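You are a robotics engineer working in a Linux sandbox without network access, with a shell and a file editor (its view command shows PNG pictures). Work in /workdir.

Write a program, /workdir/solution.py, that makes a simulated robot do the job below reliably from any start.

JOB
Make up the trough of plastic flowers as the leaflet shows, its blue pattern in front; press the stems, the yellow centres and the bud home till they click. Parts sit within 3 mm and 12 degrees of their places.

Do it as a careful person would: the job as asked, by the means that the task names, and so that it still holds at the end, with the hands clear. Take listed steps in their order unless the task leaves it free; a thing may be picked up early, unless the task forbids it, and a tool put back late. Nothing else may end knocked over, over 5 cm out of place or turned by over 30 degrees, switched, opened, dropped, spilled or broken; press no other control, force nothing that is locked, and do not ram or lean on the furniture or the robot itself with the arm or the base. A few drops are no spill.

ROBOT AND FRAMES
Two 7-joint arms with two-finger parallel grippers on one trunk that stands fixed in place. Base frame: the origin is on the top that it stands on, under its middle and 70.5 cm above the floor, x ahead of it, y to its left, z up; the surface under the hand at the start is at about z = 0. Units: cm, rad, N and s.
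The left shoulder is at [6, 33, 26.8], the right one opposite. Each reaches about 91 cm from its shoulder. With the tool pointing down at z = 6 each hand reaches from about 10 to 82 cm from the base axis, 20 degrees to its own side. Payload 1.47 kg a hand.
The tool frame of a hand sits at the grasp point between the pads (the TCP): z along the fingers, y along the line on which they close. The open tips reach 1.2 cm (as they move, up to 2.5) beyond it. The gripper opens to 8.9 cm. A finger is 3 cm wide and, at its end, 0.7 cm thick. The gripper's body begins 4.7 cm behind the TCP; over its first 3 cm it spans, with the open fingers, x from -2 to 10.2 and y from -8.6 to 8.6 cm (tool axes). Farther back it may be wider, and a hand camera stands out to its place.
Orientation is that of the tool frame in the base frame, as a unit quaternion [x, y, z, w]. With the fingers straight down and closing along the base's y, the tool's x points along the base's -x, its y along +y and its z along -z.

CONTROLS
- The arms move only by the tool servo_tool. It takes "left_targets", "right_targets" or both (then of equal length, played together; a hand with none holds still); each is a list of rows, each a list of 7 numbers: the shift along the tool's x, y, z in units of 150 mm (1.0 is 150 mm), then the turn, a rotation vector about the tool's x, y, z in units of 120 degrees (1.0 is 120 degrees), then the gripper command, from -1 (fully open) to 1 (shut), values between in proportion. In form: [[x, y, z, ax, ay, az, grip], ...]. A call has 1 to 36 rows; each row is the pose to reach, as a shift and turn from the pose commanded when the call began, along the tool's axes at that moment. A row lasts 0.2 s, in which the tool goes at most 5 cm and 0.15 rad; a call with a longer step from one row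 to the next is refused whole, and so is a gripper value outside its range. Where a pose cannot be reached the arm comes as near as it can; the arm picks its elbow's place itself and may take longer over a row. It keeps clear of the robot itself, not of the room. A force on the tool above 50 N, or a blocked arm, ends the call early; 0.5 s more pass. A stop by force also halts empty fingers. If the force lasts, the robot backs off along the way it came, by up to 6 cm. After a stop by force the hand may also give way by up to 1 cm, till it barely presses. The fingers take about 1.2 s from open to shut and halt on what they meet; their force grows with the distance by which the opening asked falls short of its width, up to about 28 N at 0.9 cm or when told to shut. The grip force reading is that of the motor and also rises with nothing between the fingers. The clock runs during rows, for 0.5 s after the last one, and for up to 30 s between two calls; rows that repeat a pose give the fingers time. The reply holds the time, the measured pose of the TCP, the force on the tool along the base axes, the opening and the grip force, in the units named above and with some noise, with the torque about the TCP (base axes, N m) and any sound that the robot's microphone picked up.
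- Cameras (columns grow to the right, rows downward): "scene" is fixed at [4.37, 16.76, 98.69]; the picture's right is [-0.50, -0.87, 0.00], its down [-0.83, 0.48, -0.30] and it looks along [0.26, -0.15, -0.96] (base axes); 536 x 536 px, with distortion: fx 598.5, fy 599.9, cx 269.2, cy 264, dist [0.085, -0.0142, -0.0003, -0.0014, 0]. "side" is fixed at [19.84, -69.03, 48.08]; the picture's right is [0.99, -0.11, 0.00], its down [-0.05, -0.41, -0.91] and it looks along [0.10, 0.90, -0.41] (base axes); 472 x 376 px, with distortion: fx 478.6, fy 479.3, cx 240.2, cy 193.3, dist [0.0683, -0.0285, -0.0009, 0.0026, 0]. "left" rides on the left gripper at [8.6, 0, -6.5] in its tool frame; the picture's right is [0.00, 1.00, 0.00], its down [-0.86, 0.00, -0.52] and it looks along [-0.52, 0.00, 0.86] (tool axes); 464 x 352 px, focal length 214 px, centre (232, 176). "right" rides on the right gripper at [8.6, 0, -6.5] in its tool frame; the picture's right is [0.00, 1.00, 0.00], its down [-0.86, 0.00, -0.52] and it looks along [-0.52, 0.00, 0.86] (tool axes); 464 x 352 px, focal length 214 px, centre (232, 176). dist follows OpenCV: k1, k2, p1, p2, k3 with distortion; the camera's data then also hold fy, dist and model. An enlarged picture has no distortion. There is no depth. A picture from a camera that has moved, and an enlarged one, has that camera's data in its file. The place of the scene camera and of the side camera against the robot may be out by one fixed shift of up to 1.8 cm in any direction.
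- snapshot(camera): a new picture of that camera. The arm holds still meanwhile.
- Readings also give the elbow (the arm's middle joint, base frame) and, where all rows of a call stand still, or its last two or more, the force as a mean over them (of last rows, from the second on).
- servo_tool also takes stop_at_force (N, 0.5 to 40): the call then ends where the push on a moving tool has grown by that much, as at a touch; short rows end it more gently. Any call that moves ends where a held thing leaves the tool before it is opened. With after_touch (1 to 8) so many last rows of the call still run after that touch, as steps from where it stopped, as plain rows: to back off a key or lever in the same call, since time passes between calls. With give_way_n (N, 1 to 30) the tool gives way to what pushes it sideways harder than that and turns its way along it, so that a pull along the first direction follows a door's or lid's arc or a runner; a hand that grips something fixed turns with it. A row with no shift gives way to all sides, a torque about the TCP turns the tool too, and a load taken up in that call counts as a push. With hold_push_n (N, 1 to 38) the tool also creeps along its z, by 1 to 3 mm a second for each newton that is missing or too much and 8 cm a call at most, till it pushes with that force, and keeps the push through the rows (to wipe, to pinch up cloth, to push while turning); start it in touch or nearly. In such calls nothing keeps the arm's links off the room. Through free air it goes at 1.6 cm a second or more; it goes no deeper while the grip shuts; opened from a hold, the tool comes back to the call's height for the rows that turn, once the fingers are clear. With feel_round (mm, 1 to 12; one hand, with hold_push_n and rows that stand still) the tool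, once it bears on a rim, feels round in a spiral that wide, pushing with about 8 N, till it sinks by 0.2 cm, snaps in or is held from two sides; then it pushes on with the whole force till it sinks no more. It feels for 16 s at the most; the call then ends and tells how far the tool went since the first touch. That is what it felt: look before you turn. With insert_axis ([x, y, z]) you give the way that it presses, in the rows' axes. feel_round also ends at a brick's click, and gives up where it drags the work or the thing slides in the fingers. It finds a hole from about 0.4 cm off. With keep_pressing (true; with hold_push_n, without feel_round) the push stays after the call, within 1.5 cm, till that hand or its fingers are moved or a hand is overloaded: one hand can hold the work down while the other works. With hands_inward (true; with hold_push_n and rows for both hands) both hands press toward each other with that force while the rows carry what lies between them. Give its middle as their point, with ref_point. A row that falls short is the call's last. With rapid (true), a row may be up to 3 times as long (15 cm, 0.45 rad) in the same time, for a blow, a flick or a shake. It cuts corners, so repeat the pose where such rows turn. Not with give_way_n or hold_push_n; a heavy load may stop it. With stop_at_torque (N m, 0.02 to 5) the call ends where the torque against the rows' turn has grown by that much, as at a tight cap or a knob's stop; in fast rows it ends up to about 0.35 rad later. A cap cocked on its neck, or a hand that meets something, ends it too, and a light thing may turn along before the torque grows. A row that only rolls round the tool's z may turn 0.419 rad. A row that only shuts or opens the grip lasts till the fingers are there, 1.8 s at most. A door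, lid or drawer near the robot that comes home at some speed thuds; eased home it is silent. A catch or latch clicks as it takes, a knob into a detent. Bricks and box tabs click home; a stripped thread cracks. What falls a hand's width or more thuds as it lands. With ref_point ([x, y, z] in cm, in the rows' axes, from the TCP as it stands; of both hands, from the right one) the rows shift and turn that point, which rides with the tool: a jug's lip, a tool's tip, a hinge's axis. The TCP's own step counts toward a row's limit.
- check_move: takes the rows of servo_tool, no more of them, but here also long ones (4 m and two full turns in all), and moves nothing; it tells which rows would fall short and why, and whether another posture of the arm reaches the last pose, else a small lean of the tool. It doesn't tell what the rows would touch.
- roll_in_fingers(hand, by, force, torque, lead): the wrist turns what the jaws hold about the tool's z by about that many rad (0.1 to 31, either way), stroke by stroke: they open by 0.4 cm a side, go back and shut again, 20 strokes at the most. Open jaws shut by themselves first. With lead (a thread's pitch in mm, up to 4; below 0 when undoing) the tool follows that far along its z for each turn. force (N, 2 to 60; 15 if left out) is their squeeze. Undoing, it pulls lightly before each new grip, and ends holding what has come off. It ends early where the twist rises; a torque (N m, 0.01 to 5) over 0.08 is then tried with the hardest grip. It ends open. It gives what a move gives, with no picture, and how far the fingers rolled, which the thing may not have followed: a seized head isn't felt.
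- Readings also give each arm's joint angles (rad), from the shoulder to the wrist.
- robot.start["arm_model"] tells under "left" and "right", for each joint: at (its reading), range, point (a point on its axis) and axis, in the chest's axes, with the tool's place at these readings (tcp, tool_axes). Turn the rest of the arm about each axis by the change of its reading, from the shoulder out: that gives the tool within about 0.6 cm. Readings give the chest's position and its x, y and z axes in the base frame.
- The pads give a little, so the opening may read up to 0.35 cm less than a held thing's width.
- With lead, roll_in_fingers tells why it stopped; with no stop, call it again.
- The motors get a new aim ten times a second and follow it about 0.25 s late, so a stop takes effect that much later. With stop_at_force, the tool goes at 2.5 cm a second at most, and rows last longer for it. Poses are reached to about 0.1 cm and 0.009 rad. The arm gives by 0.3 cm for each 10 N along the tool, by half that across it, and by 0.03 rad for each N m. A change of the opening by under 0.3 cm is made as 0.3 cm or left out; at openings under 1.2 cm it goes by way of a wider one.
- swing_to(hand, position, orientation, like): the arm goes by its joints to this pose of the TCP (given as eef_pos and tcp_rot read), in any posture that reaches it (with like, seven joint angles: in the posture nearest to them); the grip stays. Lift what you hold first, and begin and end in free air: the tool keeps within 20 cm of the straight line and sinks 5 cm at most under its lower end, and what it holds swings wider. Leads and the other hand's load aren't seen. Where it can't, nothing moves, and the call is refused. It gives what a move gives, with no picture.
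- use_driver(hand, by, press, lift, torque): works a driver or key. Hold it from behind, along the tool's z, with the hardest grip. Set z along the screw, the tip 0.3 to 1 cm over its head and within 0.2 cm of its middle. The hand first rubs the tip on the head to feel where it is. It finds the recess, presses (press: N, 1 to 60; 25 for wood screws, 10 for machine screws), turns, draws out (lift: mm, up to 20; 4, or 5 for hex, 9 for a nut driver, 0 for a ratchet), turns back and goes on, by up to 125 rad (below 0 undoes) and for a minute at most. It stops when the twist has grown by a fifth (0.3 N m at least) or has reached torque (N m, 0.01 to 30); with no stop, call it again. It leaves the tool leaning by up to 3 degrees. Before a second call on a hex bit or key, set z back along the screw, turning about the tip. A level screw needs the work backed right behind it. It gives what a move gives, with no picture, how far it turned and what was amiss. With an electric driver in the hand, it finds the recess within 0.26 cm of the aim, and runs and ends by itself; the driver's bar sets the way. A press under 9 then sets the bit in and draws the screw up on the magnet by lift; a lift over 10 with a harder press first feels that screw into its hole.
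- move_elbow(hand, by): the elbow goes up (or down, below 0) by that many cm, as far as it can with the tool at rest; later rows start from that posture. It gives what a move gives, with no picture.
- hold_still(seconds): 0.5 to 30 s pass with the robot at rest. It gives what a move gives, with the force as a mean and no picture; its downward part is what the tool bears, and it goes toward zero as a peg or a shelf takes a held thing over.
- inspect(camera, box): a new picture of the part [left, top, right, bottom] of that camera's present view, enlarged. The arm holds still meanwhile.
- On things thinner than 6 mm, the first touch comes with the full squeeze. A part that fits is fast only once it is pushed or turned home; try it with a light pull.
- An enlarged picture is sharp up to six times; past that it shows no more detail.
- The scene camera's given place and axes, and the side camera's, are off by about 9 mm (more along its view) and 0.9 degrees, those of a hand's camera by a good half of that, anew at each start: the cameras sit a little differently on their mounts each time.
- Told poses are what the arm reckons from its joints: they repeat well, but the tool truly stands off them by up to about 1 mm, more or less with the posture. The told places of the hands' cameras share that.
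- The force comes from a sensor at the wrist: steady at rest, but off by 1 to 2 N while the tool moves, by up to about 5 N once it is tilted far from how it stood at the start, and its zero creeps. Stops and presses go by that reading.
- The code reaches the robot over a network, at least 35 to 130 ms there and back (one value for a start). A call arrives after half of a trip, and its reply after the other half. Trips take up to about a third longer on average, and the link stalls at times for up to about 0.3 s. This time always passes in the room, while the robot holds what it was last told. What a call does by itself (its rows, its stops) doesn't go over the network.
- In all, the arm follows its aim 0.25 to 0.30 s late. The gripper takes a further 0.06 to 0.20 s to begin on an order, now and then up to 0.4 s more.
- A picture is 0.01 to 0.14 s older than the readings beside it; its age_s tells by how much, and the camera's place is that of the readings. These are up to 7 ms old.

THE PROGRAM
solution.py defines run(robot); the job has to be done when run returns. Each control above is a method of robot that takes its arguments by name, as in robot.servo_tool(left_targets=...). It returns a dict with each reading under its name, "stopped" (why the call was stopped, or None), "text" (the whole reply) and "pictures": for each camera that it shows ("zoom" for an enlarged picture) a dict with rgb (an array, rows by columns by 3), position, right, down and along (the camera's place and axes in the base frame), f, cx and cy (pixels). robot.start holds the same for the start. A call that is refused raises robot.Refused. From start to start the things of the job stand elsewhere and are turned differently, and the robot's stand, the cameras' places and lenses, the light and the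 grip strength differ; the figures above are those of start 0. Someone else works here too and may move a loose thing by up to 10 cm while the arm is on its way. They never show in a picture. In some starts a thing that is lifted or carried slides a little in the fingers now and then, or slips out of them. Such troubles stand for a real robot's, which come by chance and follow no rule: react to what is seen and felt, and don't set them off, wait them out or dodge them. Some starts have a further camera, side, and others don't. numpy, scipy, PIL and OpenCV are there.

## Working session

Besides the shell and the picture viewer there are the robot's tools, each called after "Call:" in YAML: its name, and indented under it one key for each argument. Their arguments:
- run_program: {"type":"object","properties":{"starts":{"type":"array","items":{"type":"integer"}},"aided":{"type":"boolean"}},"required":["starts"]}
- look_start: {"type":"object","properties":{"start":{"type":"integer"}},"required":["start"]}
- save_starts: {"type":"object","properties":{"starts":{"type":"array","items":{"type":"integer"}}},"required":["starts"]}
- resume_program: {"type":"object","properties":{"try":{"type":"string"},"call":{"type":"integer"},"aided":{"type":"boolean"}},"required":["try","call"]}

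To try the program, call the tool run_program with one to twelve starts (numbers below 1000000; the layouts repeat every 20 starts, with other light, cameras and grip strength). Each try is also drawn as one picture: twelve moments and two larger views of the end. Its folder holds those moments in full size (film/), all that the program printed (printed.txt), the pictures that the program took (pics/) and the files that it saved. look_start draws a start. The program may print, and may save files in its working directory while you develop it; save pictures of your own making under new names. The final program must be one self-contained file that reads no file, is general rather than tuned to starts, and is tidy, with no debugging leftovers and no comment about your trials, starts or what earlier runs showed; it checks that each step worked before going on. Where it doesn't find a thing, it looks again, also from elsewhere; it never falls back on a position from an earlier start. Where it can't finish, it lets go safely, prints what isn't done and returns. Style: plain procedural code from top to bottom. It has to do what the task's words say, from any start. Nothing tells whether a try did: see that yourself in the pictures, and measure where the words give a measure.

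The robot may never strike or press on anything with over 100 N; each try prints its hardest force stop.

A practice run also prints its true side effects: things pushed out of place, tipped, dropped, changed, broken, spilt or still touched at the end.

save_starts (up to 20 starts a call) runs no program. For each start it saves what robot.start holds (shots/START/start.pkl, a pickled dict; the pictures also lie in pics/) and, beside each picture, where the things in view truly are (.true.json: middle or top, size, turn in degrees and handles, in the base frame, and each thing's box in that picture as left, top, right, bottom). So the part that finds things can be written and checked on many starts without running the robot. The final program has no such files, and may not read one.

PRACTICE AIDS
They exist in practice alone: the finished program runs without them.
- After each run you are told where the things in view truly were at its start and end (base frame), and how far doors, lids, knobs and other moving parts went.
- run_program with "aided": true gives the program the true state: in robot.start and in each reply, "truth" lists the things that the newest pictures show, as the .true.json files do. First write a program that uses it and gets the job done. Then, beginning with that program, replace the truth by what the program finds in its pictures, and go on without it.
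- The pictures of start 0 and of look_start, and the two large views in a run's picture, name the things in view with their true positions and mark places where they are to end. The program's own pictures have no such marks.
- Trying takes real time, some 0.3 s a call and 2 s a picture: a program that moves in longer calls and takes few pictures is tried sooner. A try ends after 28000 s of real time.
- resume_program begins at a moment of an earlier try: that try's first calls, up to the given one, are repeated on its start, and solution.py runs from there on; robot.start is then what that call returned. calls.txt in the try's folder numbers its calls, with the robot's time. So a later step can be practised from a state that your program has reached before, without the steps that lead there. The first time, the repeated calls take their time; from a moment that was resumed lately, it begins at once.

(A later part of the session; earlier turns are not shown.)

```bash
cd /workdir; cat src/40_see.py src/50_survey.py
```

```text
# ---------------------------------------------------------------- seeing

LENS = frame([8.63, 0, -6.52]) @ turned('y', -31.15) @ turned('z', 90)
# Each colour is a stretch of (log red/green, log green/blue), from pale to deep.
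HUES = [('green', (-0.17, 0.20), (-0.80, 1.00)), ('green', (-0.30, 0.27), (-1.00, 0.78)),
        ('red', (0.55, 0.04), (1.50, -0.03)), ('pink', (0.27, -0.15), (1.30, -0.70)),
        ('orange', (0.33, 0.62), (0.85, 1.20)), ('yellow', (0.09, 0.72), (0.13, 1.60)),
        ('wood', (0.09, 0.20), (0.15, 0.42)), ('grey', (0.02, 0.00), (-0.08, 0.03)),
        ('room', (-0.20, 0.05), (-0.70, 0.22)), ('room', (-0.25, -0.08), (-1.40, -0.30))]
COLOURS = ('green', 'red', 'pink', 'orange', 'yellow')
WOOD = np.array([0.13, 0.28])


def chroma(rgb):
    logs = np.log(rgb + 10.)
    return logs[..., :2] - logs[..., 1:]


def colour_cast(rgb):
    """How far the board's colour in this picture lies from its usual one."""
    values = chroma(rgb[::3, ::3].astype(np.float32))[rgb[::3, ::3].max(2) > 50]
    middle = WOOD
    for _ in range(10):
        near = values[np.linalg.norm(values - middle, axis=1) < 0.13]
        if len(near) < 300:
            return np.zeros(2)
        middle = near.mean(0)
    return middle - WOOD


def likeness(view, colour):
    """For each pixel, from 0 to 1, how surely it has this colour."""
    if colour not in view['maps']:
        smooth = view['smooth']
        light = smooth.mean(2)
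        usual = np.percentile(light[::4, ::4], 70)
        if colour == 'dark':
            lead = (0.58 * usual - light) / (0.05 * usual + 1)
        else:
            glare = np.clip((smooth[..., :2].min(2, keepdims=True) - 220) / 26, 0, 1)
            values = (chroma(smooth) - view['cast'].astype(np.float32)) * (1 + glare * np.float32([0, 1.8]))
            own, other = np.full((2, *light.shape), 9, np.float32)
            for name, pale, deep in HUES:
                x, y = values[..., 0] - pale[0], values[..., 1] - pale[1]
                dx, dy = deep[0] - pale[0], deep[1] - pale[1]
                share = np.clip((x * dx + y * dy) / (dx * dx + dy * dy), 0, 1)
                nearest = own if name == colour else other
                np.minimum(nearest, np.hypot(x - share * dx, y - share * dy), out=nearest)
            lead = np.minimum((other - own) / 0.035, (smooth.max(2) - 14) / 3)
            if colour == 'yellow':
                lead = np.where(glare[..., 0] > 0, np.maximum(lead, 0), lead)
        view['maps'][colour] = (0.5 + 0.5 * np.tanh(lead / 2)).astype(np.float32)
    return view['maps'][colour]


def as_view(picture, hand=None):
    told = frame(picture['position'], np.array([picture['right'], picture['down'], picture['along']]).T)
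    if hand:
        axes = Rotation.from_matrix([tool(hand)[:3, :3], (told @ inv(LENS))[:3, :3]]).mean().as_matrix()
        told = frame(tool(hand)[:3, 3], axes) @ LENS
    return dict(hand=hand, told=told, f=picture['f'], centre=np.array([picture['cx'], picture['cy']]) - 0.5,
                size=np.array(picture['rgb'].shape[1::-1]), maps={}, dist=picture.get('dist', (0, 0)),
                smooth=cv2.GaussianBlur(picture['rgb'].astype(np.float32), (0, 0), 0.9),
                cast=ARMS[hand]['cast'] if hand else colour_cast(picture['rgb']),
                gap=opening(hand) if hand else None)


def view_from(hand, pose):
    """The whole view that the hand's camera would have with the tool at this pose."""
    return dict(ARMS[hand]['view'], told=pose @ LENS, gap=opening(hand))


def look(hand, points=None, margin=1.0):
    """A new view from the hand's camera, enlarged to these points and a margin round them."""
    if not NOW['settled']:
        order('hold_still', seconds=0.5)
    if points is None:
        return as_view(order('snapshot', camera=hand)['pictures'][hand], hand)
    whole = view_from(hand, tool(hand))
    spots, depth = pixels(whole, points)
    rim = (margin * whole['f'] / depth)[:, None]
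    low, high = np.clip((spots - rim).min(0), 0, whole['size']), np.clip((spots + rim).max(0), 0, whole['size'])
    half = whole['size'] * np.clip(((high - low) / whole['size']).max(), 1 / 6, 0.99) / 2
    middle = np.clip((low + high) / 2, half, whole['size'] - half)
    box = np.round(np.r_[middle - half, middle + half]).astype(int).tolist()
    return as_view(order('inspect', camera=hand, box=box)['pictures']['zoom'], hand)


def eye(view):
    """The camera's true pose, from the told one and its measured seat on the hand."""
    return view['told'] @ ARMS[view['hand']]['mount'] if view['hand'] else view['told']


def tool_in(view):
    return view['told'] @ inv(LENS)


def in_tool(view):
    """The same view with the tool frame as its world, for what rides with the hand."""
    return dict(view, told=LENS)


def pixels(view, points):
    """Where points fall in a view, and their depth."""
    seen = carry(inv(eye(view)), points)
    depth = np.maximum(seen[..., 2], 0.5)
    flat = seen[..., :2] / depth[..., None]
    square = np.minimum((flat ** 2).sum(-1, keepdims=True), 2)
    return flat * (1 + view['dist'][0] * square + view['dist'][1] * square ** 2) * view['f'] + view['centre'], depth


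def within(view, spots, border=0):
    return ((spots > border) & (spots < view['size'] - 1 - border)).all(-1)


def sample(image, spots):
    return cv2.remap(image, np.clip(spots, -9, 9999).astype(np.float32), None, cv2.INTER_LINEAR)


def silhouette(view, form, pose, scale=1.0):
    spots = (pixels(view, carry(pose, form['points']))[0] + 0.5) * scale - 0.5
    mask = np.zeros((view['size'][::-1] * scale).astype(int), np.uint8)
    for corners in np.round(np.clip(spots, -2e4, 2e4) * 8).astype(np.int32)[form['faces']]:
        cv2.fillConvexPoly(mask, corners, 1, shift=3)
    return mask


def outline(view, form, pose, count=200):
    """Points of a shape that lie on its outline in a view, and the outward directions there."""
    spots = pixels(view, carry(pose, form['points']))[0]
    a, b, c = spots[form['faces']].transpose(1, 0, 2)
    facing = (b - a)[:, 0] * (c - a)[:, 1] > (b - a)[:, 1] * (c - a)[:, 0]
    one, two = form['beside'].T
    edges = form['edges'][(facing[one] != facing[two]) | (one == two)]
    lines = spots[edges[:, 1]] - spots[edges[:, 0]]
    ends = np.r_[0, np.cumsum(np.minimum(np.linalg.norm(lines, axis=1), 3000))]
    marks = np.arange(0.5, ends[-1], 2.5)
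    k = np.searchsorted(ends, marks) - 1
    share = ((marks - ends[k]) / (ends[k + 1] - ends[k]))[:, None]
    points = form['points'][edges[k, 0]] * (1 - share) + form['points'][edges[k, 1]] * share
    spots, across = pixels(view, carry(pose, points))[0], unit(lines[k] @ [[0, 1], [-1, 0]])
    keep = np.flatnonzero(within(view, spots, 7))
    mask = silhouette(view, form, pose)
    left, right = (mask[tuple(np.round(spots[keep] + s * across[keep]).astype(int).T[::-1])].astype(int) for s in (-2, 2))
    across[keep] *= (left - right)[:, None]
    keep = keep[left != right]
    keep = keep[np.linspace(0, len(keep) - 1, min(count, len(keep))).astype(int)]
    return points[keep], across[keep], edges[k[keep]], share[keep]


def finger_zones(gap):
    tip, y = tip_reach(gap), gap / 2
    zones = [(frame([0, 0, -12]), (3, 5.3, 7.7))]
    for side in (1, -1):
        zones += [(frame([0, side * (y + 0.35), tip - 2.05]), (1.56, 0.41, 2.11)),
                  (frame([0, side * (y + 1.0), tip - 2.4]), (0.81, 0.36, 1.76)),
                  (frame([0, side * (y + 2.2), tip - 7]), (2.15, 2.1, 3.15))]
    return zones


def in_sight(view, points, others=(), zones=(), fingers=True):
    """Which points the camera sees past its own fingers, the points of other things and zones."""
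    spots, depth = pixels(view, points)
    free = within(view, spots, 1)
    if 'blind' in view:
        free[free] = view['blind'][tuple(spots[free].round().astype(int).T[::-1])] == 0
    if fingers and view['hand']:
        zones = [*zones, *((tool_in(view) @ pose, half) for pose, half in finger_zones(view['gap']))]
    for pose, half in zones:
        origin = carry(inv(pose), eye(view)[:3, 3])
        rays = carry(inv(pose), points) - origin + 1e-9
        a, b = (-np.array(half) - origin) / rays, (half - origin) / rays
        enter, leave = np.minimum(a, b).max(-1), np.maximum(a, b).min(-1)
        free &= ~((enter < leave) & (enter < 1) & (leave > 0))
    if len(others) and free.any():
        cell = 0.15 * view['f'] / np.median(depth[free])
        near, theirs = pixels(view, others)
        shown = within(view, near, -cell)
        nearest = np.full((view['size'] / cell).astype(int) + 4, 999, np.float32)
        np.minimum.at(nearest, tuple((near[shown] / cell + 1).astype(int).T), theirs[shown])
        nearest = cv2.erode(nearest, np.ones((3, 3)))
        free[free] = nearest[tuple((spots[free] / cell + 1).astype(int).T)] > depth[free] - 0.2
    return free


def blind_to(view, things):
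    """The same view without the places where these things are, be they in front or behind."""
    blind = np.zeros(view['size'][::-1], np.uint8)
    for thing in things:
        form = SHAPES[thing['kind']]
        spot, depth = pixels(view, carry(thing['pose'], form['middle']))
        if depth > 3 and within(view, spot, -2 * form['radius'] * view['f'] / depth):
            width = 2 * int(0.22 * view['f'] / depth + 1.5) + 1
            blind |= cv2.dilate(silhouette(view, form, thing['pose']), np.ones((width, width)))
    return dict(view, blind=blind)


def find_edges(view, colour, spots, across, reach):
    """How far out from each spot the colour ends, in pixels, and whether it plainly does."""
    steps = np.arange(-reach - 5, reach + 6)
    line = spots[:, None] + steps[:, None] * across[:, None]
    aside = across[:, None] @ [[0, 1], [-1, 0]]
    shade = sum(sample(view['smooth'], line + s * aside) for s in (-1, 0, 1)) / 3
    slope = np.linalg.norm(np.gradient(np.sqrt(shade + 20), axis=1), axis=2)
    alike = ndimage.uniform_filter1d(sample(likeness(view, colour), line), 3, axis=1)
    drop = alike[:, 1:-9] - alike[:, 9:-1]
    if colour == 'green':
        vivid = ndimage.uniform_filter1d(np.linalg.norm(chroma(shade), axis=2), 3, axis=1)
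        drop = np.maximum(drop, alike[:, 1:-9] * (vivid[:, 1:-9] - vivid[:, 9:-1]))
    peak = (slope[:, 5:-5] >= slope[:, 4:-6]) & (slope[:, 5:-5] >= slope[:, 6:-4])
    score = peak * np.sqrt(slope[:, 5:-5]) * (drop > 0.3) * drop * within(view, line[:, 5:-5], 5) / (1 + (steps[5:-5] / reach) ** 2)
    rows, best = np.arange(len(spots)), score.argmax(1)
    before, at, after = (slope[rows, best + 5 + s] for s in (-1, 0, 1))
    return best - reach + np.clip((after - before) / (2 * (2 * at - before - after) + 1e-6), -0.5, 0.5), score.max(1) > 0


def fit(form, colour, pose, views, others=(), doubt=(1, 1, 1, 20, 20, 20), reaches=(0.7, 0.5, 0.3, 0.2, 0.12, 0.08),
        fingers=True, pivot=None):
    """Move a shape till its outline lies on the edges of its colour in all the views.

    doubt is how far off the given pose may be along and about the axes of the pivot, a frame
    on the shape. Returns the pose and the share of the visible outline that was found.
    """
    pivot = frame(form['middle']) if pivot is None else pivot
    start, change, drift = pose @ pivot, np.zeros(6), np.zeros((len(views), 2))
    prior = 1 / np.r_[doubt[:3], np.radians(doubt[3:]), [0.025] * drift.size] ** 2
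    found = 0.
    for reach in reaches:
        placed = nudged(start, change)
        rows, gaps, weights, good, total = [], [], [], 0, 0
        for k, view in enumerate(views):
            points, across = outline(view, form, placed @ inv(pivot))[:2]
            points = carry(inv(pivot), points)
            free = in_sight(view, carry(placed, points), others, fingers=fingers)
            points, across = points[free], across[free]
            if len(points) < 8:
                continue
            spots, depth = pixels(view, carry(placed, points))
            size = depth / view['f']
            gap, plain = find_edges(view, colour, spots + drift[k] / size[:, None], across, int(np.clip(reach / size.mean(), 2, 70)))
            row = np.zeros((len(points), len(prior)))
            for j, step in enumerate(np.eye(6) * 1e-4):
                row[:, j] = ((pixels(view, carry(nudged(start, change + step), points))[0] - spots) * across).sum(1) * size / 1e-4
            row[:, 6 + 2 * k:8 + 2 * k] = across
            rows.append(row[plain])
            gaps.append((gap * size)[plain])
            weights.append(np.full(plain.sum(), 40 / max(len(points), 60) / (0.012 + 0.2 * size.mean()) ** 2))
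            good += (plain & (abs(gap) * size < 0.04 + size)).sum()
            total += len(points)
        if not total or sum(map(len, gaps)) < 8:
            return pose, 0.
        rows, gaps, weights = np.vstack(rows), np.concatenate(gaps), np.concatenate(weights)
        step, state = np.zeros(len(prior)), np.r_[change, drift.ravel()]
        for width in reach * np.array([0.6, 0.4, 0.25, 0.2]):
            trust = weights / (1 + ((gaps - rows @ step) / width) ** 2) ** 2
            step = np.linalg.solve(rows.T * trust @ rows + np.diag(prior), rows.T * trust @ gaps - prior * state)
        change, drift, found = change + step[:6], drift + step[6:].reshape(-1, 2), good / total
    return nudged(start, change) @ inv(pivot), found


# ---------------------------------------------------------------- finding the bench and the trough

def level_grid(middle, half, step, height):
    x, y = np.meshgrid(*(m + step * np.arange(-round(h / step), round(h / step) + 1) for m, h in zip(middle, half)), indexing='ij')
    return np.stack([x, y, np.full(x.shape, float(height))], -1)


def votes(view, colour, grid, others=(), zones=()):
    """For each point of a grid: 1 where the view shows the colour, -1 where not, 0 where hidden."""
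    return (2 * sample(likeness(view, colour), pixels(view, grid)[0]) - 1) * in_sight(view, grid, others, zones)


def best_match(grid, layers, reach, yaws):
    """The level pose at which patterns, functions of x and y, best match their maps of votes."""
    step = grid[1, 0, 0] - grid[0, 0, 0]
    patch = level_grid((0, 0), (reach, reach), step, 0)
    best = (-np.inf, None)
    for yaw in yaws:
        x, y, _ = np.moveaxis(carry(turned('z', -yaw), patch), -1, 0)
        score = sum(cv2.filter2D(found.astype(np.float32), -1, pattern(x, y).astype(np.float32), borderType=cv2.BORDER_CONSTANT)
                    for found, pattern in layers) * step ** 2
        if score.max() > best[0]:
            best = score.max(), frame(grid.reshape(-1, 3)[score.argmax()]) @ turned('z', yaw)
    return best


def find_bench(views):
    """The bench frame, from the wooden board's outline."""
    grid = level_grid((38, 10), (40, 65), 0.7, BOARD_TOP)
    wood = sum(votes(view, 'wood', grid) + 0.5 * sum(votes(view, colour, grid) + in_sight(view, grid) for colour in COLOURS)
               for view in views)

    def board(x, y):
        out = np.maximum(abs(x - 3) - 14.5, abs(y) - 27)
        return np.where(out < 0, np.where(out > -3, 1, 0.3), np.where(out < 3, -1, 0))

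    score, pose = best_match(grid, [(np.clip(wood, -1, 1), board)], 37, range(-20, 21, 2))
    if score < 350:
        raise Trouble('the board was not found')
    return shifted(pose, -BOARD_TOP * UP)


def find_trough(views, others=()):
    """The trough's pose to about half a centimetre, from its rim and the rings round its holes."""
    grid = level_grid(NOW['bench'][:2, 3], (28, 36), 0.25, BOARD_TOP + SOIL)
    zones = on_bench(FURNITURE)
    wood = sum(votes(view, 'wood', grid + 0.3 * UP, others, zones) for view in views) / len(views)
    dark = sum(votes(view, 'dark', grid, others, zones) for view in views) / len(views)

    def rim(x, y):
        out = np.maximum(abs(x) - 10.58, abs(y) - 3.92)
        return np.where(abs(out) < 0.22, -1.0, 0) + np.where((out < -0.5) & (out > -1.4), 0.5, 0)

    def rings(x, y):
        near = np.min([np.hypot(x - a, y - b) for a, b, _ in HOLES], axis=0)
        return np.where(near < 0.7, 2.0, 0) - np.where((near > 1) & (near < 1.4), 1.0, 0)

    score, pose = best_match(grid, [(wood, rim), (dark, rings)], 12, range(0, 360, 3))
    return shifted(pose, -SOIL * UP), score


def ring_spots(view, trough):
    """For each empty hole that the view shows, its number and its place in the picture."""
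    radius = np.linalg.norm(level_grid((0, 0), (1.1, 1.1), 0.02, 0), axis=2)
    pattern = np.interp(radius, [0.48, 0.56, 0.6, 0.66, 0.76, 0.84], [0.3, 0.75, 0.75, 0.45, 0.45, 1]).astype(np.float32)
    found = []
    for k, hole in enumerate(carry(trough, HOLES)):
        grid = level_grid(hole[:2], (2.6, 2.6), 0.02, hole[2])
        light = sample(view['smooth'].mean(2), pixels(view, grid)[0])
        light = np.clip(light, 0.3 * np.median(light), 1.15 * np.median(light))
        score = cv2.matchTemplate(light, pattern, cv2.TM_CCOEFF_NORMED)
        middle = grid[55:-55, 55:-55].reshape(-1, 3)[score.argmax()]
        if score.max() > 0.85 and in_sight(view, level_grid(middle[:2], (1, 1), 1, hole[2])).all():
            found.append((k, pixels(view, middle)[0]))
    return found


def measure_mount(hand, ring_views, finger_views):
    """Find how the camera truly sits on the hand; returns the trough's pose as this hand sees it.

    The rings, seen from places that differ by shifts alone, tell how the camera is turned;
    its own finger pads tell how it is shifted.
    """
    arm = ARMS[hand]
    guess = find_trough(ring_views)[0]
    seen = [(view, k, spot) for view in ring_views for k, spot in ring_spots(view, guess)]
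    if len(seen) < 8:
        raise Trouble('the holes of the trough were not found')
    shift = np.zeros(3)

    def misses(x):
        arm['mount'] = nudged(frame(shift), np.r_[0, 0, 0, x[:3]])
        trough = nudged(guess, x[3:])
        return np.r_[np.ravel([(pixels(view, carry(trough, HOLES[k]))[0] - spot) / view['f'] * 3000 for view, k, spot in seen]),
                     x[:3] / 0.01, x[6:8] / 0.003]

    least_squares(misses, np.zeros(9), loss='cauchy')
    brightest = dict(in_tool(finger_views[0]), smooth=np.max([view['smooth'] for view in finger_views], axis=0), maps={})
    form = pads(brightest['gap'])
    pose, share = max((fit(form, 'dark', frame(depth * LENS[:3, 2]), [brightest], doubt=(2, 2, 2, 0.01, 0.01, 0.01),
                           reaches=(reach, reach, 0.5, 0.4, 0.3, 0.2, 0.1, 0.06), fingers=False)
                       for depth in np.linspace(-2.1, 2.1, 7) for reach in (0.6, 1.3)), key=lambda result: result[1])
    if share < 0.5:
        raise Trouble(f'the {hand} camera does not make out its fingers')
    shift = -pose[:3, 3] @ LENS[:3, :3]
    solved = least_squares(misses, np.zeros(9), loss='cauchy').x
    misses(solved)
    return nudged(guess, solved[3:])


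def lookout(hand, x, y, height=38.):
    """The tool pose from which the camera looks down on this place of the bench."""
    axes = downward(205 if hand == 'left' else 170, 18)
    return shifted(axes, carry(NOW['bench'], [x, y, height]) - carry(axes, LENS[:3, 3]))


def half_of_bench(hand, x):
    """Corners of the patch that a hand's camera searches from the lookouts at this x."""
    y = 15 if hand == 'left' else -15
    return carry(NOW['bench'], [[x + a, y + b, 0] for a in (-13, 15) for b in (-18, 18)])


def go_to_lookouts(hand):
    """Bring the hand to the first of four lookouts over its half of the bench, and list them."""
    park(HANDS[hand == 'left'])
    side = 1 if hand == 'left' else -1
    for aside in (0, 6, 12, 18):
        places = [(x, side * (y + aside)) for x, y in ((-9, 2), (-9, 15), (7, 15), (7, 2))]
        poses = [lookout(hand, x, y) for x, y in places]
        if len(best_postures(hand, poses, surroundings(hand, all_but()))[0]) and go_to(hand, poses):
            return places
    raise Trouble(f'the {hand} hand cannot get over the bench')


def get_ready():
    """Find the bench, lift the hands clear, and measure each camera's seat while looking round."""
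    start = NOW['read']
    read_arms(start)
    for hand in HANDS:
        ARMS[hand]['cast'] = colour_cast(start['pictures'][hand]['rgb'])
        ARMS[hand]['view'] = as_view(start['pictures'][hand], hand)
    NOW['bench'] = find_bench([as_view(start['pictures']['scene'])] + [ARMS[hand]['view'] for hand in HANDS])
    NOW['unknown'] = [(frame([3, 0, 0]), (18, 27, 10)), (frame([13.5, 0, 0]), (5, 14, 22))]
    choose_parking()
    for hand in HANDS:
        slide(hand, 8 * UP, pace=2)
    views, wholes = [], []
    for hand in HANDS[::-1]:
        places = go_to_lookouts(hand)
        order('hold_still', seconds=0.5)
        picture = order('snapshot', camera=hand)['pictures'][hand]
        ARMS[hand]['cast'] = colour_cast(picture['rgb'])
        wholes.append(as_view(picture, hand))
        NOW['bench'] = find_bench(wholes)
        trough = find_trough(wholes)[0]
        set_gap(hand, 5)
        ring_views, finger_views = [], []
        for x, y in places:
            glide(hand, lookout(hand, x, y))
            views.append(look(hand, half_of_bench(hand, x), 0))
            ring_views.append(look(hand, carry(trough, HOLES), 4))
            finger_views.append(look(hand, carry(tool(hand), [[1.5, 3.5, 2.4], [1.5, -3.5, 2.4], [-1.5, 0, 2.4]]), 0.8))
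        trough = measure_mount(hand, ring_views, finger_views)
    board = fit(SHAPES['board'], 'wood', NOW['bench'], views + wholes, doubt=(2, 2, 0.01, 0.01, 0.01, 3), reaches=(2, 1.5, 1, 0.6, 0.4))[0]
    NOW.update(bench=board, unknown=[])
    THINGS.append(dict(kind='trough', colour='grey', pose=frame([*trough[:2, 3], BOARD_TOP]) @ turned('z', heading(trough))))
    find_rods(views + wholes)
    place_rack()
    find_parts(views)
```

```bash
cd /workdir; cat src/55_find.py src/58_places.py src/60_plan.py
```

```text
# ---------------------------------------------------------------- finding the parts

TOPS = dict(rack=(2, 9.5, 3), trough=(10.75, 4.1, SOIL))


def ground(points, inset=0.25):
    """Height of the table, the board, the rack or the soil under each point."""
    tops = on_bench([BOARD]) + [(thing['pose'], TOPS[thing['kind']]) for thing in all_but() if thing['kind'] in TOPS]
    height = np.zeros(points.shape[:-1])
    for pose, (x, y, z) in tops:
        height = np.maximum(height, (abs(carry(inv(pose), points)[..., :2]) < [x - inset, y - inset]).all(-1) * (pose[2, 3] + z))
    return height


def resting(kind, pose):
    cloud = carry(pose, SHAPES[kind]['cloud'])
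    return shifted(pose, (ground(cloud) - cloud[:, 2]).max() * UP)


def middle_of(thing):
    return carry(thing['pose'], SHAPES[thing['kind']]['middle'])


def attitudes(kind, upright):
    """Ways in which a part may lie, as rotations."""
    period = SHAPES[kind]['period']
    slopes = [90] if kind in RODS else [0] if upright else [0, 18, 36, 54, 72, 90, 108, 126, 144, 162, 180]
    step = 4 if kind in RODS else 20
    angles = [(turn, slope, spin - turn * (period != ROUND)) for slope in slopes
              for turn in np.linspace(0, 360, max(1, round(360 / step * np.sin(np.radians(slope)))), endpoint=False)
              for spin in np.linspace(0, period, round(period / 15), endpoint=False)]
    return Rotation.from_euler('ZYZ', angles, degrees=True).as_matrix()


def likely_poses(kind, colour, place, views, others, axes, count):
    """Of these attitudes, resting near the place, the few whose silhouettes best cover the colour."""
    form, cell = SHAPES[kind], 0.2
    reach = 0.7 * form['radius'] + 0.3
    shifts = level_grid((0, 0), (reach, reach), max(cell, reach / 14), 0).reshape(-1, 3)
    clouds = np.einsum('hij,nj->hni', axes, form['cloud'] - form['middle']) + [*place[:2], 0]
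    heights = (ground(clouds[:, ::3], 0.6) - clouds[:, ::3, 2]).max(1)
    clouds[..., 2] += heights[:, None]
    middle = np.r_[place[:2], np.median(heights)]
    inner, outer = int((form['radius'] + 0.8) / cell), int(1.45 * reach / cell) + 1
    score = np.zeros((len(axes), len(shifts)), np.float32)
    for view in views:
        lens = eye(view)[:3, 3]
        sight, span = unit(middle - lens), np.linalg.norm(middle - lens)
        across = unit(np.cross(sight, eye(view)[:3, 0]))
        plane = np.array([across, np.cross(sight, across)])
        grid = middle + level_grid((0, 0), [(inner + outer) * cell] * 2, cell, 0)[..., :2] @ plane
        windows = np.lib.stride_tricks.sliding_window_view(votes(view, colour, grid, others), [2 * inner + 1] * 2)
        windows = windows[tuple(np.round(shifts @ plane.T / cell).astype(int).T + outer)].reshape(len(shifts), -1)
        cells = (clouds - lens) @ plane.T * (span / cell / ((clouds - lens) @ sight))[..., None]
        cells = np.clip(np.round(cells).astype(int) + inner, 1, 2 * inner - 1)
        masks = np.zeros((len(axes), 2 * inner + 1, 2 * inner + 1), np.uint8)
        masks[np.arange(len(axes))[:, None], cells[..., 0], cells[..., 1]] = 1
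        masks = cv2.morphologyEx(masks.reshape(-1, 2 * inner + 1), cv2.MORPH_CLOSE, np.ones((2, 2)), anchor=(0, 0))
        score += masks.reshape(len(axes), -1).astype(np.float32) @ windows.T.astype(np.float32)
    chosen = []
    for k in np.argsort(-score.max(1)):
        if all(axes[k, :, 2] @ axes[j, :, 2] < 0.87 for j in chosen):
            chosen.append(k)
        if len(chosen) == count:
            break
    return [frame(np.r_[place[:2], heights[k]] + shifts[score[k].argmax()], axes[k]) @ frame(-form['middle']) for k in chosen]


def settled(kind, colour, pose, views, others):
    """Fit a loose part, and keep it to what it rests on; returns its pose and how well it fits."""
    form = SHAPES[kind]
    pose, share = fit(form, colour, pose, views, others, doubt=(0.5, 0.5, 0.5, 15, 15, 15), reaches=(0.5, 0.4, 0.3, 0.2, 0.12))
    middle = carry(pose, form['middle'])
    if form['period'] == ROUND:
        pose = frame(middle) @ turned('z', np.degrees(np.arctan2(pose[1, 2], pose[0, 2]))) @ turned('y', tilt(pose)) @ frame(-form['middle'])
    flat = frame(middle) @ turned('z', heading(pose)) @ frame(-form['middle'])
    if tilt(pose) < 9 and abs(resting(kind, flat)[2, 3] - flat[2, 3]) < 0.4:
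        level, found = fit(form, colour, resting(kind, flat), views, others, doubt=(0.5, 0.5, 0.02, 0.5, 0.5, 15), reaches=(0.3, 0.2, 0.12))
        if found > share - 0.08:
            return level, found + 0.04
    hover = pose[2, 3] - resting(kind, pose)[2, 3]
    return shifted(pose, -hover * UP * (abs(hover) < 0.25)), share - 0.25 * np.clip(abs(hover) - 0.25, 0, 1)


def without(views, colour, *ignored):
    """The views made blind to known things of this colour, and the points of all that may hide a part."""
    things = all_but(*ignored) + [ARMS[hand]['load'] for hand in HANDS if ARMS[hand]['load'] is not None]
    things = [thing for thing in things if not any(thing is other for other in ignored)]
    return [blind_to(view, [thing for thing in things if thing['colour'] == colour]) for view in views], points_of(things)


def identify(kinds, colour, place, views, others):
    """Which of these kinds lies near the place, how, and how well that fits."""
    near = level_grid(place[:2], (2, 2), 0.5, place[2])
    seen = [in_sight(view, near, others).mean() * (view['f'] / pixels(view, place)[1]) ** 0.3 for view in views]
    views = [views[k] for k in np.argsort(seen)[::-1][:4] if seen[k] > 0.5 * max(seen)]
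    others = others[np.linalg.norm(others[:, :2] - place[:2], axis=1) < 6 + others[:, 2]]
    best = (None, None, 0.)
    for upright in (True, False):
        for kind in kinds:
            if upright and kind in RODS + ('centre',):
                continue
            for guess in likely_poses(kind, colour, place, views[:3], others, attitudes(kind, upright), 5):
                best = max(best, (kind, *settled(kind, colour, guess, views, others)), key=lambda result: result[2])
        if best[2] > 0.85 and tilt(best[1]) < 2:
            break
    return best


def missing():
    wanted = [(kind, colour) for kind, colour, _ in LEAFLET]
    for thing in THINGS:
        if (thing['kind'], thing['colour']) in wanted:
            wanted.remove((thing['kind'], thing['colour']))
    return wanted


def find_parts(views):
    """Search the views for the parts whose places are not known, and add them to the things."""
    grid = level_grid(NOW['bench'][:2, 3], (26, 38), 0.25, 0)
    grid[..., 2] = ground(grid) + 0.9
    free = np.min([np.linalg.norm(grid[..., :2] - ARMS[hand]['shoulder'][:2], axis=2) for hand in HANDS], axis=0) > 7
    for colour in COLOURS:
        if not any(own == colour for _, own in missing()):
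            continue
        blind, others = without(views, colour)
        ballots = np.array([votes(view, colour, grid, others, on_bench(FURNITURE)) for view in blind])
        vivid = [np.linalg.norm(chroma(sample(view['smooth'], pixels(view, grid)[0])), axis=2) for view in blind]
        share = (np.maximum(ballots, 0) * np.clip(1.5 * np.array(vivid), 0, 1)).sum(0) / (abs(ballots).sum(0) + 0.5)
        share = ndimage.gaussian_filter(share * free, 2)
        for _ in range(24):
            kinds = sorted({kind for kind, own in missing() if own == colour})
            if not kinds or share.max() < 0.2:
                break
            place = peak = grid.reshape(-1, 3)[share.argmax()]
            for _ in range(4):
                weights = share ** 2 * (np.linalg.norm(grid[..., :2] - place[:2], axis=2) < 2.5)
                place = np.tensordot(weights, grid, 2) / weights.sum()
            kind, pose, found = identify(kinds, colour, place, blind, others)
            spent = np.array([place, peak])
            if found > 0.55:
                THINGS.append(dict(kind=kind, colour=colour, pose=pose, share=found))
                spent = np.vstack([spent, points_of(THINGS[-1:])[:-1]])
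                blind, others = without(views, colour)
            share[cKDTree(spent[:, :2]).query(grid[..., :2], distance_upper_bound=1.3)[0] < 1.3] = 0


def find_rods(views):
    """Search for missing stems, and the bud, where they stand upright; tell them by their outlines and heights."""
    kinds = [kind for kind, _ in missing() if kind in RODS]
    blind, others = without(views, 'green')
    grid = level_grid(carry(NOW['bench'], [3, 0, 0])[:2], (16, 28), 0.2, 0)
    score = ndimage.gaussian_filter(sum(votes(view, 'green', grid + z * UP, others) for view in blind for z in range(5, 13)), 1)
    heights, fits, scores = np.arange(8, 20, 0.25), [], []
    while len(fits) < len(kinds) and score.max() > 12:
        place = grid.reshape(-1, 3)[score.argmax()] + BOARD_TOP * UP
        score[np.linalg.norm(grid - place, axis=2) < 3] = 0
        green = sum(votes(view, 'green', place + heights[None, :, None] * UP, others)[0] for view in blind)
        fits.append([fit(SHAPES[kind], 'green', frame(place), blind, others, doubt=(0.3, 0.3, 0.03, 0.5, 0.5, 0.01), reaches=(0.4, 0.3, 0.2))
                     for kind in kinds])
        scores.append([share + green[heights < (14.2 if kind == 'bud' else SHAPES[kind]['height'])].sum() / 300
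                       for kind, (_, share) in zip(kinds, fits[-1])])
    for slot, k in zip(*linear_sum_assignment(np.reshape(scores, (len(fits), len(kinds))), maximize=True)):
        if fits[slot][k][1] > 0.3:
            THINGS.append(dict(kind=kinds[k], colour='green', pose=fits[slot][k][0]))


def place_rack():
    """The rack lies along the row in which the stems and the bud stand at the start."""
    places = np.array([thing['pose'][:3, 3] for thing in THINGS if thing['kind'] in RODS])
    if len(places) < len(RODS):
        raise Trouble('the stems were not all found in their rack')
    along = np.linalg.svd(places - places.mean(0))[2][0]
    THINGS.append(dict(kind='rack', colour='wood', pose=frame([*places.mean(0)[:2], BOARD_TOP]) @ turned('z', np.degrees(np.arctan2(-along[0], along[1])))))


# ---------------------------------------------------------------- the parts' places

def the_trough():
    return next(thing for thing in THINGS if thing['kind'] == 'trough')


def seated(hole=None):
    """What has been put in or over this hole, from the stem up; or over any hole."""
    return sorted((thing for thing in THINGS if 'hole' in thing and hole in (None, thing['hole'])), key=lambda thing: thing['pose'][2, 3])


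def in_place(kind, hole):
    return next((thing for thing in seated(hole) if thing['kind'] == kind), None)


def loose_parts():
    return [thing for thing in all_but() if 'hole' not in thing and thing['kind'] not in TOPS]


def seat(kind, hole):
    """The pose in which a part is to end, and how far above that it first meets its hole or pin."""
    trough = the_trough()['pose']
    stem = trough @ frame(HOLES[hole] - FOOT_DEPTH * UP)
    if kind in RODS:
        return stem, FOOT_DEPTH
    stem = seated(hole)[0]['pose'] if seated(hole) else stem
    length = SHAPES[RODS[hole]]['height']
    height = COLLAR if kind == 'leaf' else length - PIN + STACK[kind]
    return frame(carry(stem, height * UP)) @ turned('z', heading(trough) + 60 * (kind == 'leaf')), length - height


def still_to_come(lines=LEAFLET):
    """The parts of these lines that are not in the trough yet, as they will stand there."""
    return [dict(kind=kind, colour=colour, pose=seat(kind, hole)[0]) for kind, colour, hole in lines if not in_place(kind, hole)]


# ---------------------------------------------------------------- choosing a hold

# Per kind: the height at which it is held; half the width and half the height of the patch
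# that the pads are to cover there; the sides from which the hand grips it squarely; and how
# far above its seat it may be let go where the fingers have no room.
GRIPS = dict(short=(7.0, 0.5, 1.0, [0], 0), medium=(10.0, 0.5, 1.0, [0], 0), long=(13.0, 0.5, 1.0, [0], 0),
             bud=(16.7, 0.5, 0.5, [0], 1.5), leaf=(1.2, 1.25, 0.25, [0], 3.0), calyx=(1.0, 1.1, 0.25, [18, 54], 0.3),
             large=(1.9, 0.8, 0.5, [0, 30], 0.3), small=(1.55, 0.9, 0.35, [18, 54], 0.9), centre=(1.35, 0.4, 0.35, [0], 0.75))
CLICKING = RODS + ('centre',)
IN_THE_CLEAR = 1.5
LET_GO = 0.45


def centred(kind, grasp):
    """The part's pose in the tool frame once the pads have shut on it, and its width between them."""
    cloud = carry(grasp, SHAPES[kind]['cloud'])
    between = cloud[(abs(cloud[:, 0]) < 1.5) & (abs(cloud[:, 2] - 0.45) < 2), 1]
    if not len(between):
        raise Trouble(f'the {kind} is not between the fingers')
    return shifted(grasp, [0, -(between.max() + between.min()) / 2, 0]), np.ptp(between)


def hand_attitudes(kind, rough):
    """Spin, lean and roll of the hand against the part, and their cost. Rough ones only serve to shift a part."""
    square = GRIPS[kind][3]
    if not rough:
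        return [(spin, lean, 0, abs(lean) / 30) for spin, lean in product(square, range(-90, 91, 15))]
    spins = [(spin + off, abs(off) / 6) for spin in square for off in ([0] if kind in CLICKING else [0, -12, 12])]
    spins += [(-24, 4), (24, 4), (90, 6), (75, 7), (105, 7)] * (kind == 'leaf')
    leans = [*range(-180, 180, 15), -22, -8, 8, 22] if kind not in CLICKING else range(-135, 136, 15)
    end_to_end = [(0, 0, 90, 3), (0, 0, -90, 3)] * (kind == 'centre')
    return end_to_end + [(spin, lean, roll, cost + abs(roll) / 5)
                         for (spin, cost), lean, roll in product(spins, leans, [0] if kind in CLICKING else [0, -15, 15])]


@cache
def holds(kind, rough):
    """Ways to hold a part, best first: its pose in the tool frame, its width there and the opening that goes round it."""
    height, wide, high = GRIPS[kind][:3]
    part, found = cKDTree(SHAPES[kind]['cloud']), []
    for spin, lean, roll, cost in hand_attitudes(kind, rough):
        pose = inv(downward(spin, lean, roll)) @ frame([0, 0, -height])
        width = centred(kind, shifted(pose, 1.5 * UP))[1]
        c, s = abs(np.cos(np.radians(lean))), abs(np.sin(np.radians(lean)))
        for (size, beyond, play), side in product(((1, 0.5, 1.2), (1, 0.05, 1.2), (0.7, 0.05, 0.9), (0.35, 0.05, 0.7)), (0, 1, -1)):
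            across, along = size * (wide * c + high * s), size * (wide * s + high * c) + width / 4 * abs(np.sin(np.radians(2 * roll)))
            if side and (across > 1.2 or not lean and abs(roll) < 90):
                continue
            grasp, reached = centred(kind, shifted(pose, [side * (1.5 - across), 0, tip_reach(width) - along - beyond]))
            balls = hand_balls(round(reached + play, 1))
            if reached + play < WIDEST and (part.query(carry(inv(grasp), balls[:, :3]))[0] - balls[:, 3]).min() > 0.15:
                found.append(dict(kind=kind, grasp=grasp, width=reached, open=reached + play,
                                  cost=cost + 8 * (1 - size) + 0.4 * abs(side) + 0.6 * (beyond < 0.1)))
    return sorted(found, key=lambda hold: hold['cost'])


def stances(hold, poses, costs, gap, around):
    """The tool poses that go with these poses of the part and leave the hand room, cheapest first, with their costs."""
    tools = np.array(poses) @ inv(hold['grasp'])
    keep = (tools[:, 2, 2] < 0.1) & (abs(tools[:, 2, 1]) < 0.45)
    if not keep.any():
        return []
    shut = hand_balls(round(hold['width'] - 0.3, 1))
    room = hand_room(tools[keep], np.vstack([hand_balls(round(gap, 1)), shut[shut[:, 2] > 1.5]]), around, 0.8)
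    costs = (costs + 3 * abs(tools[:, 2, 1]))[keep] + 5 * (0.8 - room) ** 2
    return [(costs[k], tools[keep][k]) for k in np.argsort(costs) if room[k] > 0.1]


@cache
def twin_turns(kind):
    """The turns about its bore that leave a part looking the same."""
    return np.array([turned('z', spin) for spin in range(0, 360, SHAPES[kind]['period'])])


def taking_stances(hold, pose, around):
    return stances(hold, pose @ twin_turns(hold['kind']), 0, hold['open'], around)


def seating_stances(hold, goal, around, drop):
    """Stances at which the part is in its seat, or at most drop above it."""
    found, poses = [], goal @ twin_turns(hold['kind'])
    for rise in np.linspace(0, drop, 7 if drop else 1):
        found += stances(hold, frame(rise * UP) @ poses, 3 * rise / (drop + 0.3), hold['width'] + LET_GO, around)
    return sorted(found, key=lambda stance: stance[0])


def free_spots(thing):
    """A few level places with room all round, where a part can be put down and taken anew."""
    size = SHAPES[thing['kind']]['radius']
    grid = carry(NOW['bench'], level_grid((1, 0), (13, 24), 1, 0).reshape(-1, 3))
    rim = ground(grid[:, None] + (size + 1) * np.array([[1, 0, 0], [-1, 0, 0], [0, 1, 0], [0, -1, 0]]))
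    grid[:, 2] = rim[:, 0]
    around = surroundings('left', all_but(thing) + still_to_come(), parked=True)
    flat = cKDTree(points_of(all_but(thing))[:-1, :2]).query(grid[:, :2])[0] - size
    overhead = room_at(grid[:, None] + 14 * UP, np.zeros(1), around, around['robot'][around['others']:], 13)
    score = np.where((np.ptp(rim, axis=1) < 0.1) & (flat > 0.5), np.minimum(flat, 4) + overhead / 2, -99)
    spots = []
    while len(spots) < 4 and score.max() > -99:
        spots.append(grid[score.argmax()])
        score[np.linalg.norm(grid - spots[-1], axis=1) < 9] = -99
    return spots


def resting_stances(hold, spots, around):
    """Stances at which the part touches down on one of the spots, as nearly upright as the hold allows."""
    kind, form = hold['kind'], SHAPES[hold['kind']]
    hinge = unit(hold['grasp'][int(abs(hold['grasp'][1, 2]) < 0.7), :3] * [1, 1, 0])
    poses, costs = [], []
    for slope in range(-90, 91, 15):
        lying = abs(slope) == 90
        if kind in RODS and not lying or kind == 'centre' and abs(slope) > 30 and not lying:
            continue
        pose = frame(axes=Rotation.from_rotvec(np.radians(slope) * hinge).as_matrix()) @ frame(-form['middle'])
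        if -0.45 < (pose @ inv(hold['grasp']))[2, 2]:
            continue
        pose = shifted(pose, -carry(pose, form['points'])[:, 2].min() * UP)
        poses += [frame(spot) @ turn @ pose for spot in spots for turn in twin_turns('centre')[::2]]
        costs += [abs(slope) / (8 if kind == 'centre' else 4)] * (len(poses) - len(costs))
    for rise in (0, 0.3, 0.6) if poses else ():
        found = stances(hold, frame(rise * UP) @ poses, np.array(costs) + 6 * rise, hold['open'], around)
        if found:
            return found
    return []


def way_out(pose, balls, load, around, aslant):
    """Poses by which the hand gets from this one into the clear, with its load or leaving it behind; none if it cannot."""
    left_behind = cKDTree(carry(pose, load[:, :3]))

    def rooms(shifts):
        poses = pose + np.array([frame(by) - np.eye(4) for by in shifts])
        past = (left_behind.query(carry(pose, balls[:, :3]) + shifts[:, None], distance_upper_bound=6)[0] - balls[:, 3]).min(1)
        own, carried = hand_room(poses, balls, around, 1.6), hand_room(poses, load, around, 1.6)
        return np.where(past > -0.05, own, -1), carried, np.min([own, carried, past], axis=0) >= IN_THE_CLEAR

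    for top in (9, 26):
        own, carried, free = rooms(np.arange(top)[:, None] * UP)
        if free.any():
            break
    k = free.argmax()
    best = (own[1:k + 1].min(), [shifted(pose, k * UP)]) if k else (0.1, [])
    if best[1] and best[0] > np.clip(own[0] - 0.1, 0.1, 0.4):
        return best[1]
    best = max(best, (0.1, []), key=lambda way: way[0])
    knees = [k for k in (1, 3, 6) if aslant and own[:k + 1].min() > 0.1 and carried[k] > 0.3]
    for knee, x, y in product(knees, (0, -0.3, 0.3, -0.7, 0.7), (0, -0.3, 0.3, -0.7, 0.7)):
        path = knee * UP + np.arange(1, 15)[:, None] * unit(np.array([x, y, 1]))
        if best[0] < min(0.5, own[1:knee + 1].min() - 0.05) and np.min(rooms(path[1::4])[:2]) > best[0]:
            aside, loaded, free = rooms(path)
            k = free.argmax()
            worst = min(own[1:knee + 1].min(), aside[:k + 1].min(), loaded[:k + 1].min())
            if free.any() and worst > best[0]:
                best = worst, [shifted(pose, knee * UP), shifted(pose, path[k])]
    return best[1]


def roughly(hand, pose):
    return hand, *np.round(pose[:3, :3] * 8).astype(int).ravel(), *np.round(pose[:3, 3] / 3).astype(int)


def best_stance(hand, hold, options, around, known, limit=np.inf, aslant=False):
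    """Of these stances the one that suits the arm best: its cost, and the poses from it out into the clear."""
    best = (limit, [])
    for cost, pose in options:
        if cost + 1 >= best[0]:
            break
        key = roughly(hand, pose)
        if key in NOW['barred']:
            continue
        if key not in known:
            known[key] = min([99, *best_postures(hand, [shifted(pose, 5 * UP), pose], around)[1]]) + NOW['chance'].uniform(0, NOW['whim'])
        if cost + known[key] < min(best[0] - 0.5, 99):
            way = way_out(pose, hand_balls(round(hold['width'] + LET_GO, 1)), load_balls(hold, hold['grasp']), around, aslant)
            if way and len(best_postures(hand, [*way[::-1], pose], around)[0]):
                best = cost + known[key], [pose, *way]
            else:
                known[key] += 4 if known[key] < 12 else 99
    return best


def plan_move(thing, goal, rough, others, near=None):
    """The best hand, hold and way in by which the thing can be brought to the goal; with no goal, to a free spot."""
    arounds = {hand: surroundings(hand, others, parked=True) for hand in HANDS}
    around = dict(arounds['left'], robot=arounds['left']['robot'][arounds['left']['others']:])
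    spots = free_spots(thing) if goal is None else None
    best, known = None, {}
    limit = np.inf
    for hold in holds(thing['kind'], rough):
        if hold['cost'] + 4 >= limit:
            break
        takes = taking_stances(hold, thing['pose'], around)
        if near:
            takes = sorted(((cost + min(apart(pose, tool(near))[1] / 10, 4), pose) for cost, pose in takes), key=lambda stance: stance[0])
        puts = None
        for hand in HANDS:
            base = hold['cost'] + (4 if near else 1) * is_parked(hand)
            first, way = best_stance(hand, hold, takes, arounds[hand], known, limit - base - 1.5, aslant=True)
            if not way:
                continue
            if puts is None:
                puts = resting_stances(hold, spots, around) if goal is None else seating_stances(hold, goal, around, GRIPS[hold['kind']][4])
            second, put = best_stance(hand, hold, puts, arounds[hand], known, limit - base - first)
            if put:
                limit = base + first + second
                best = dict(thing=thing, cost=limit + 15 * (goal is None), hand=hand, hold=hold, way=way, put=put, direct=goal is not None)
    return best


def choose_plan(thing, goal, near=None, others=None):
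    """Straight to the goal where there is one and that can be done; else, and for a centre on its side, to a free spot."""
    routes = [(goal, False)] * (goal is not None) + [(None, False), (None, True)]
    for target, rough in routes[-2:] + routes[:-2] if thing['kind'] == 'centre' and tilt(thing['pose']) > 30 else routes:
        plan = plan_move(thing, target, rough, others or all_but(thing), near)
        if plan:
            return plan
    return None
```

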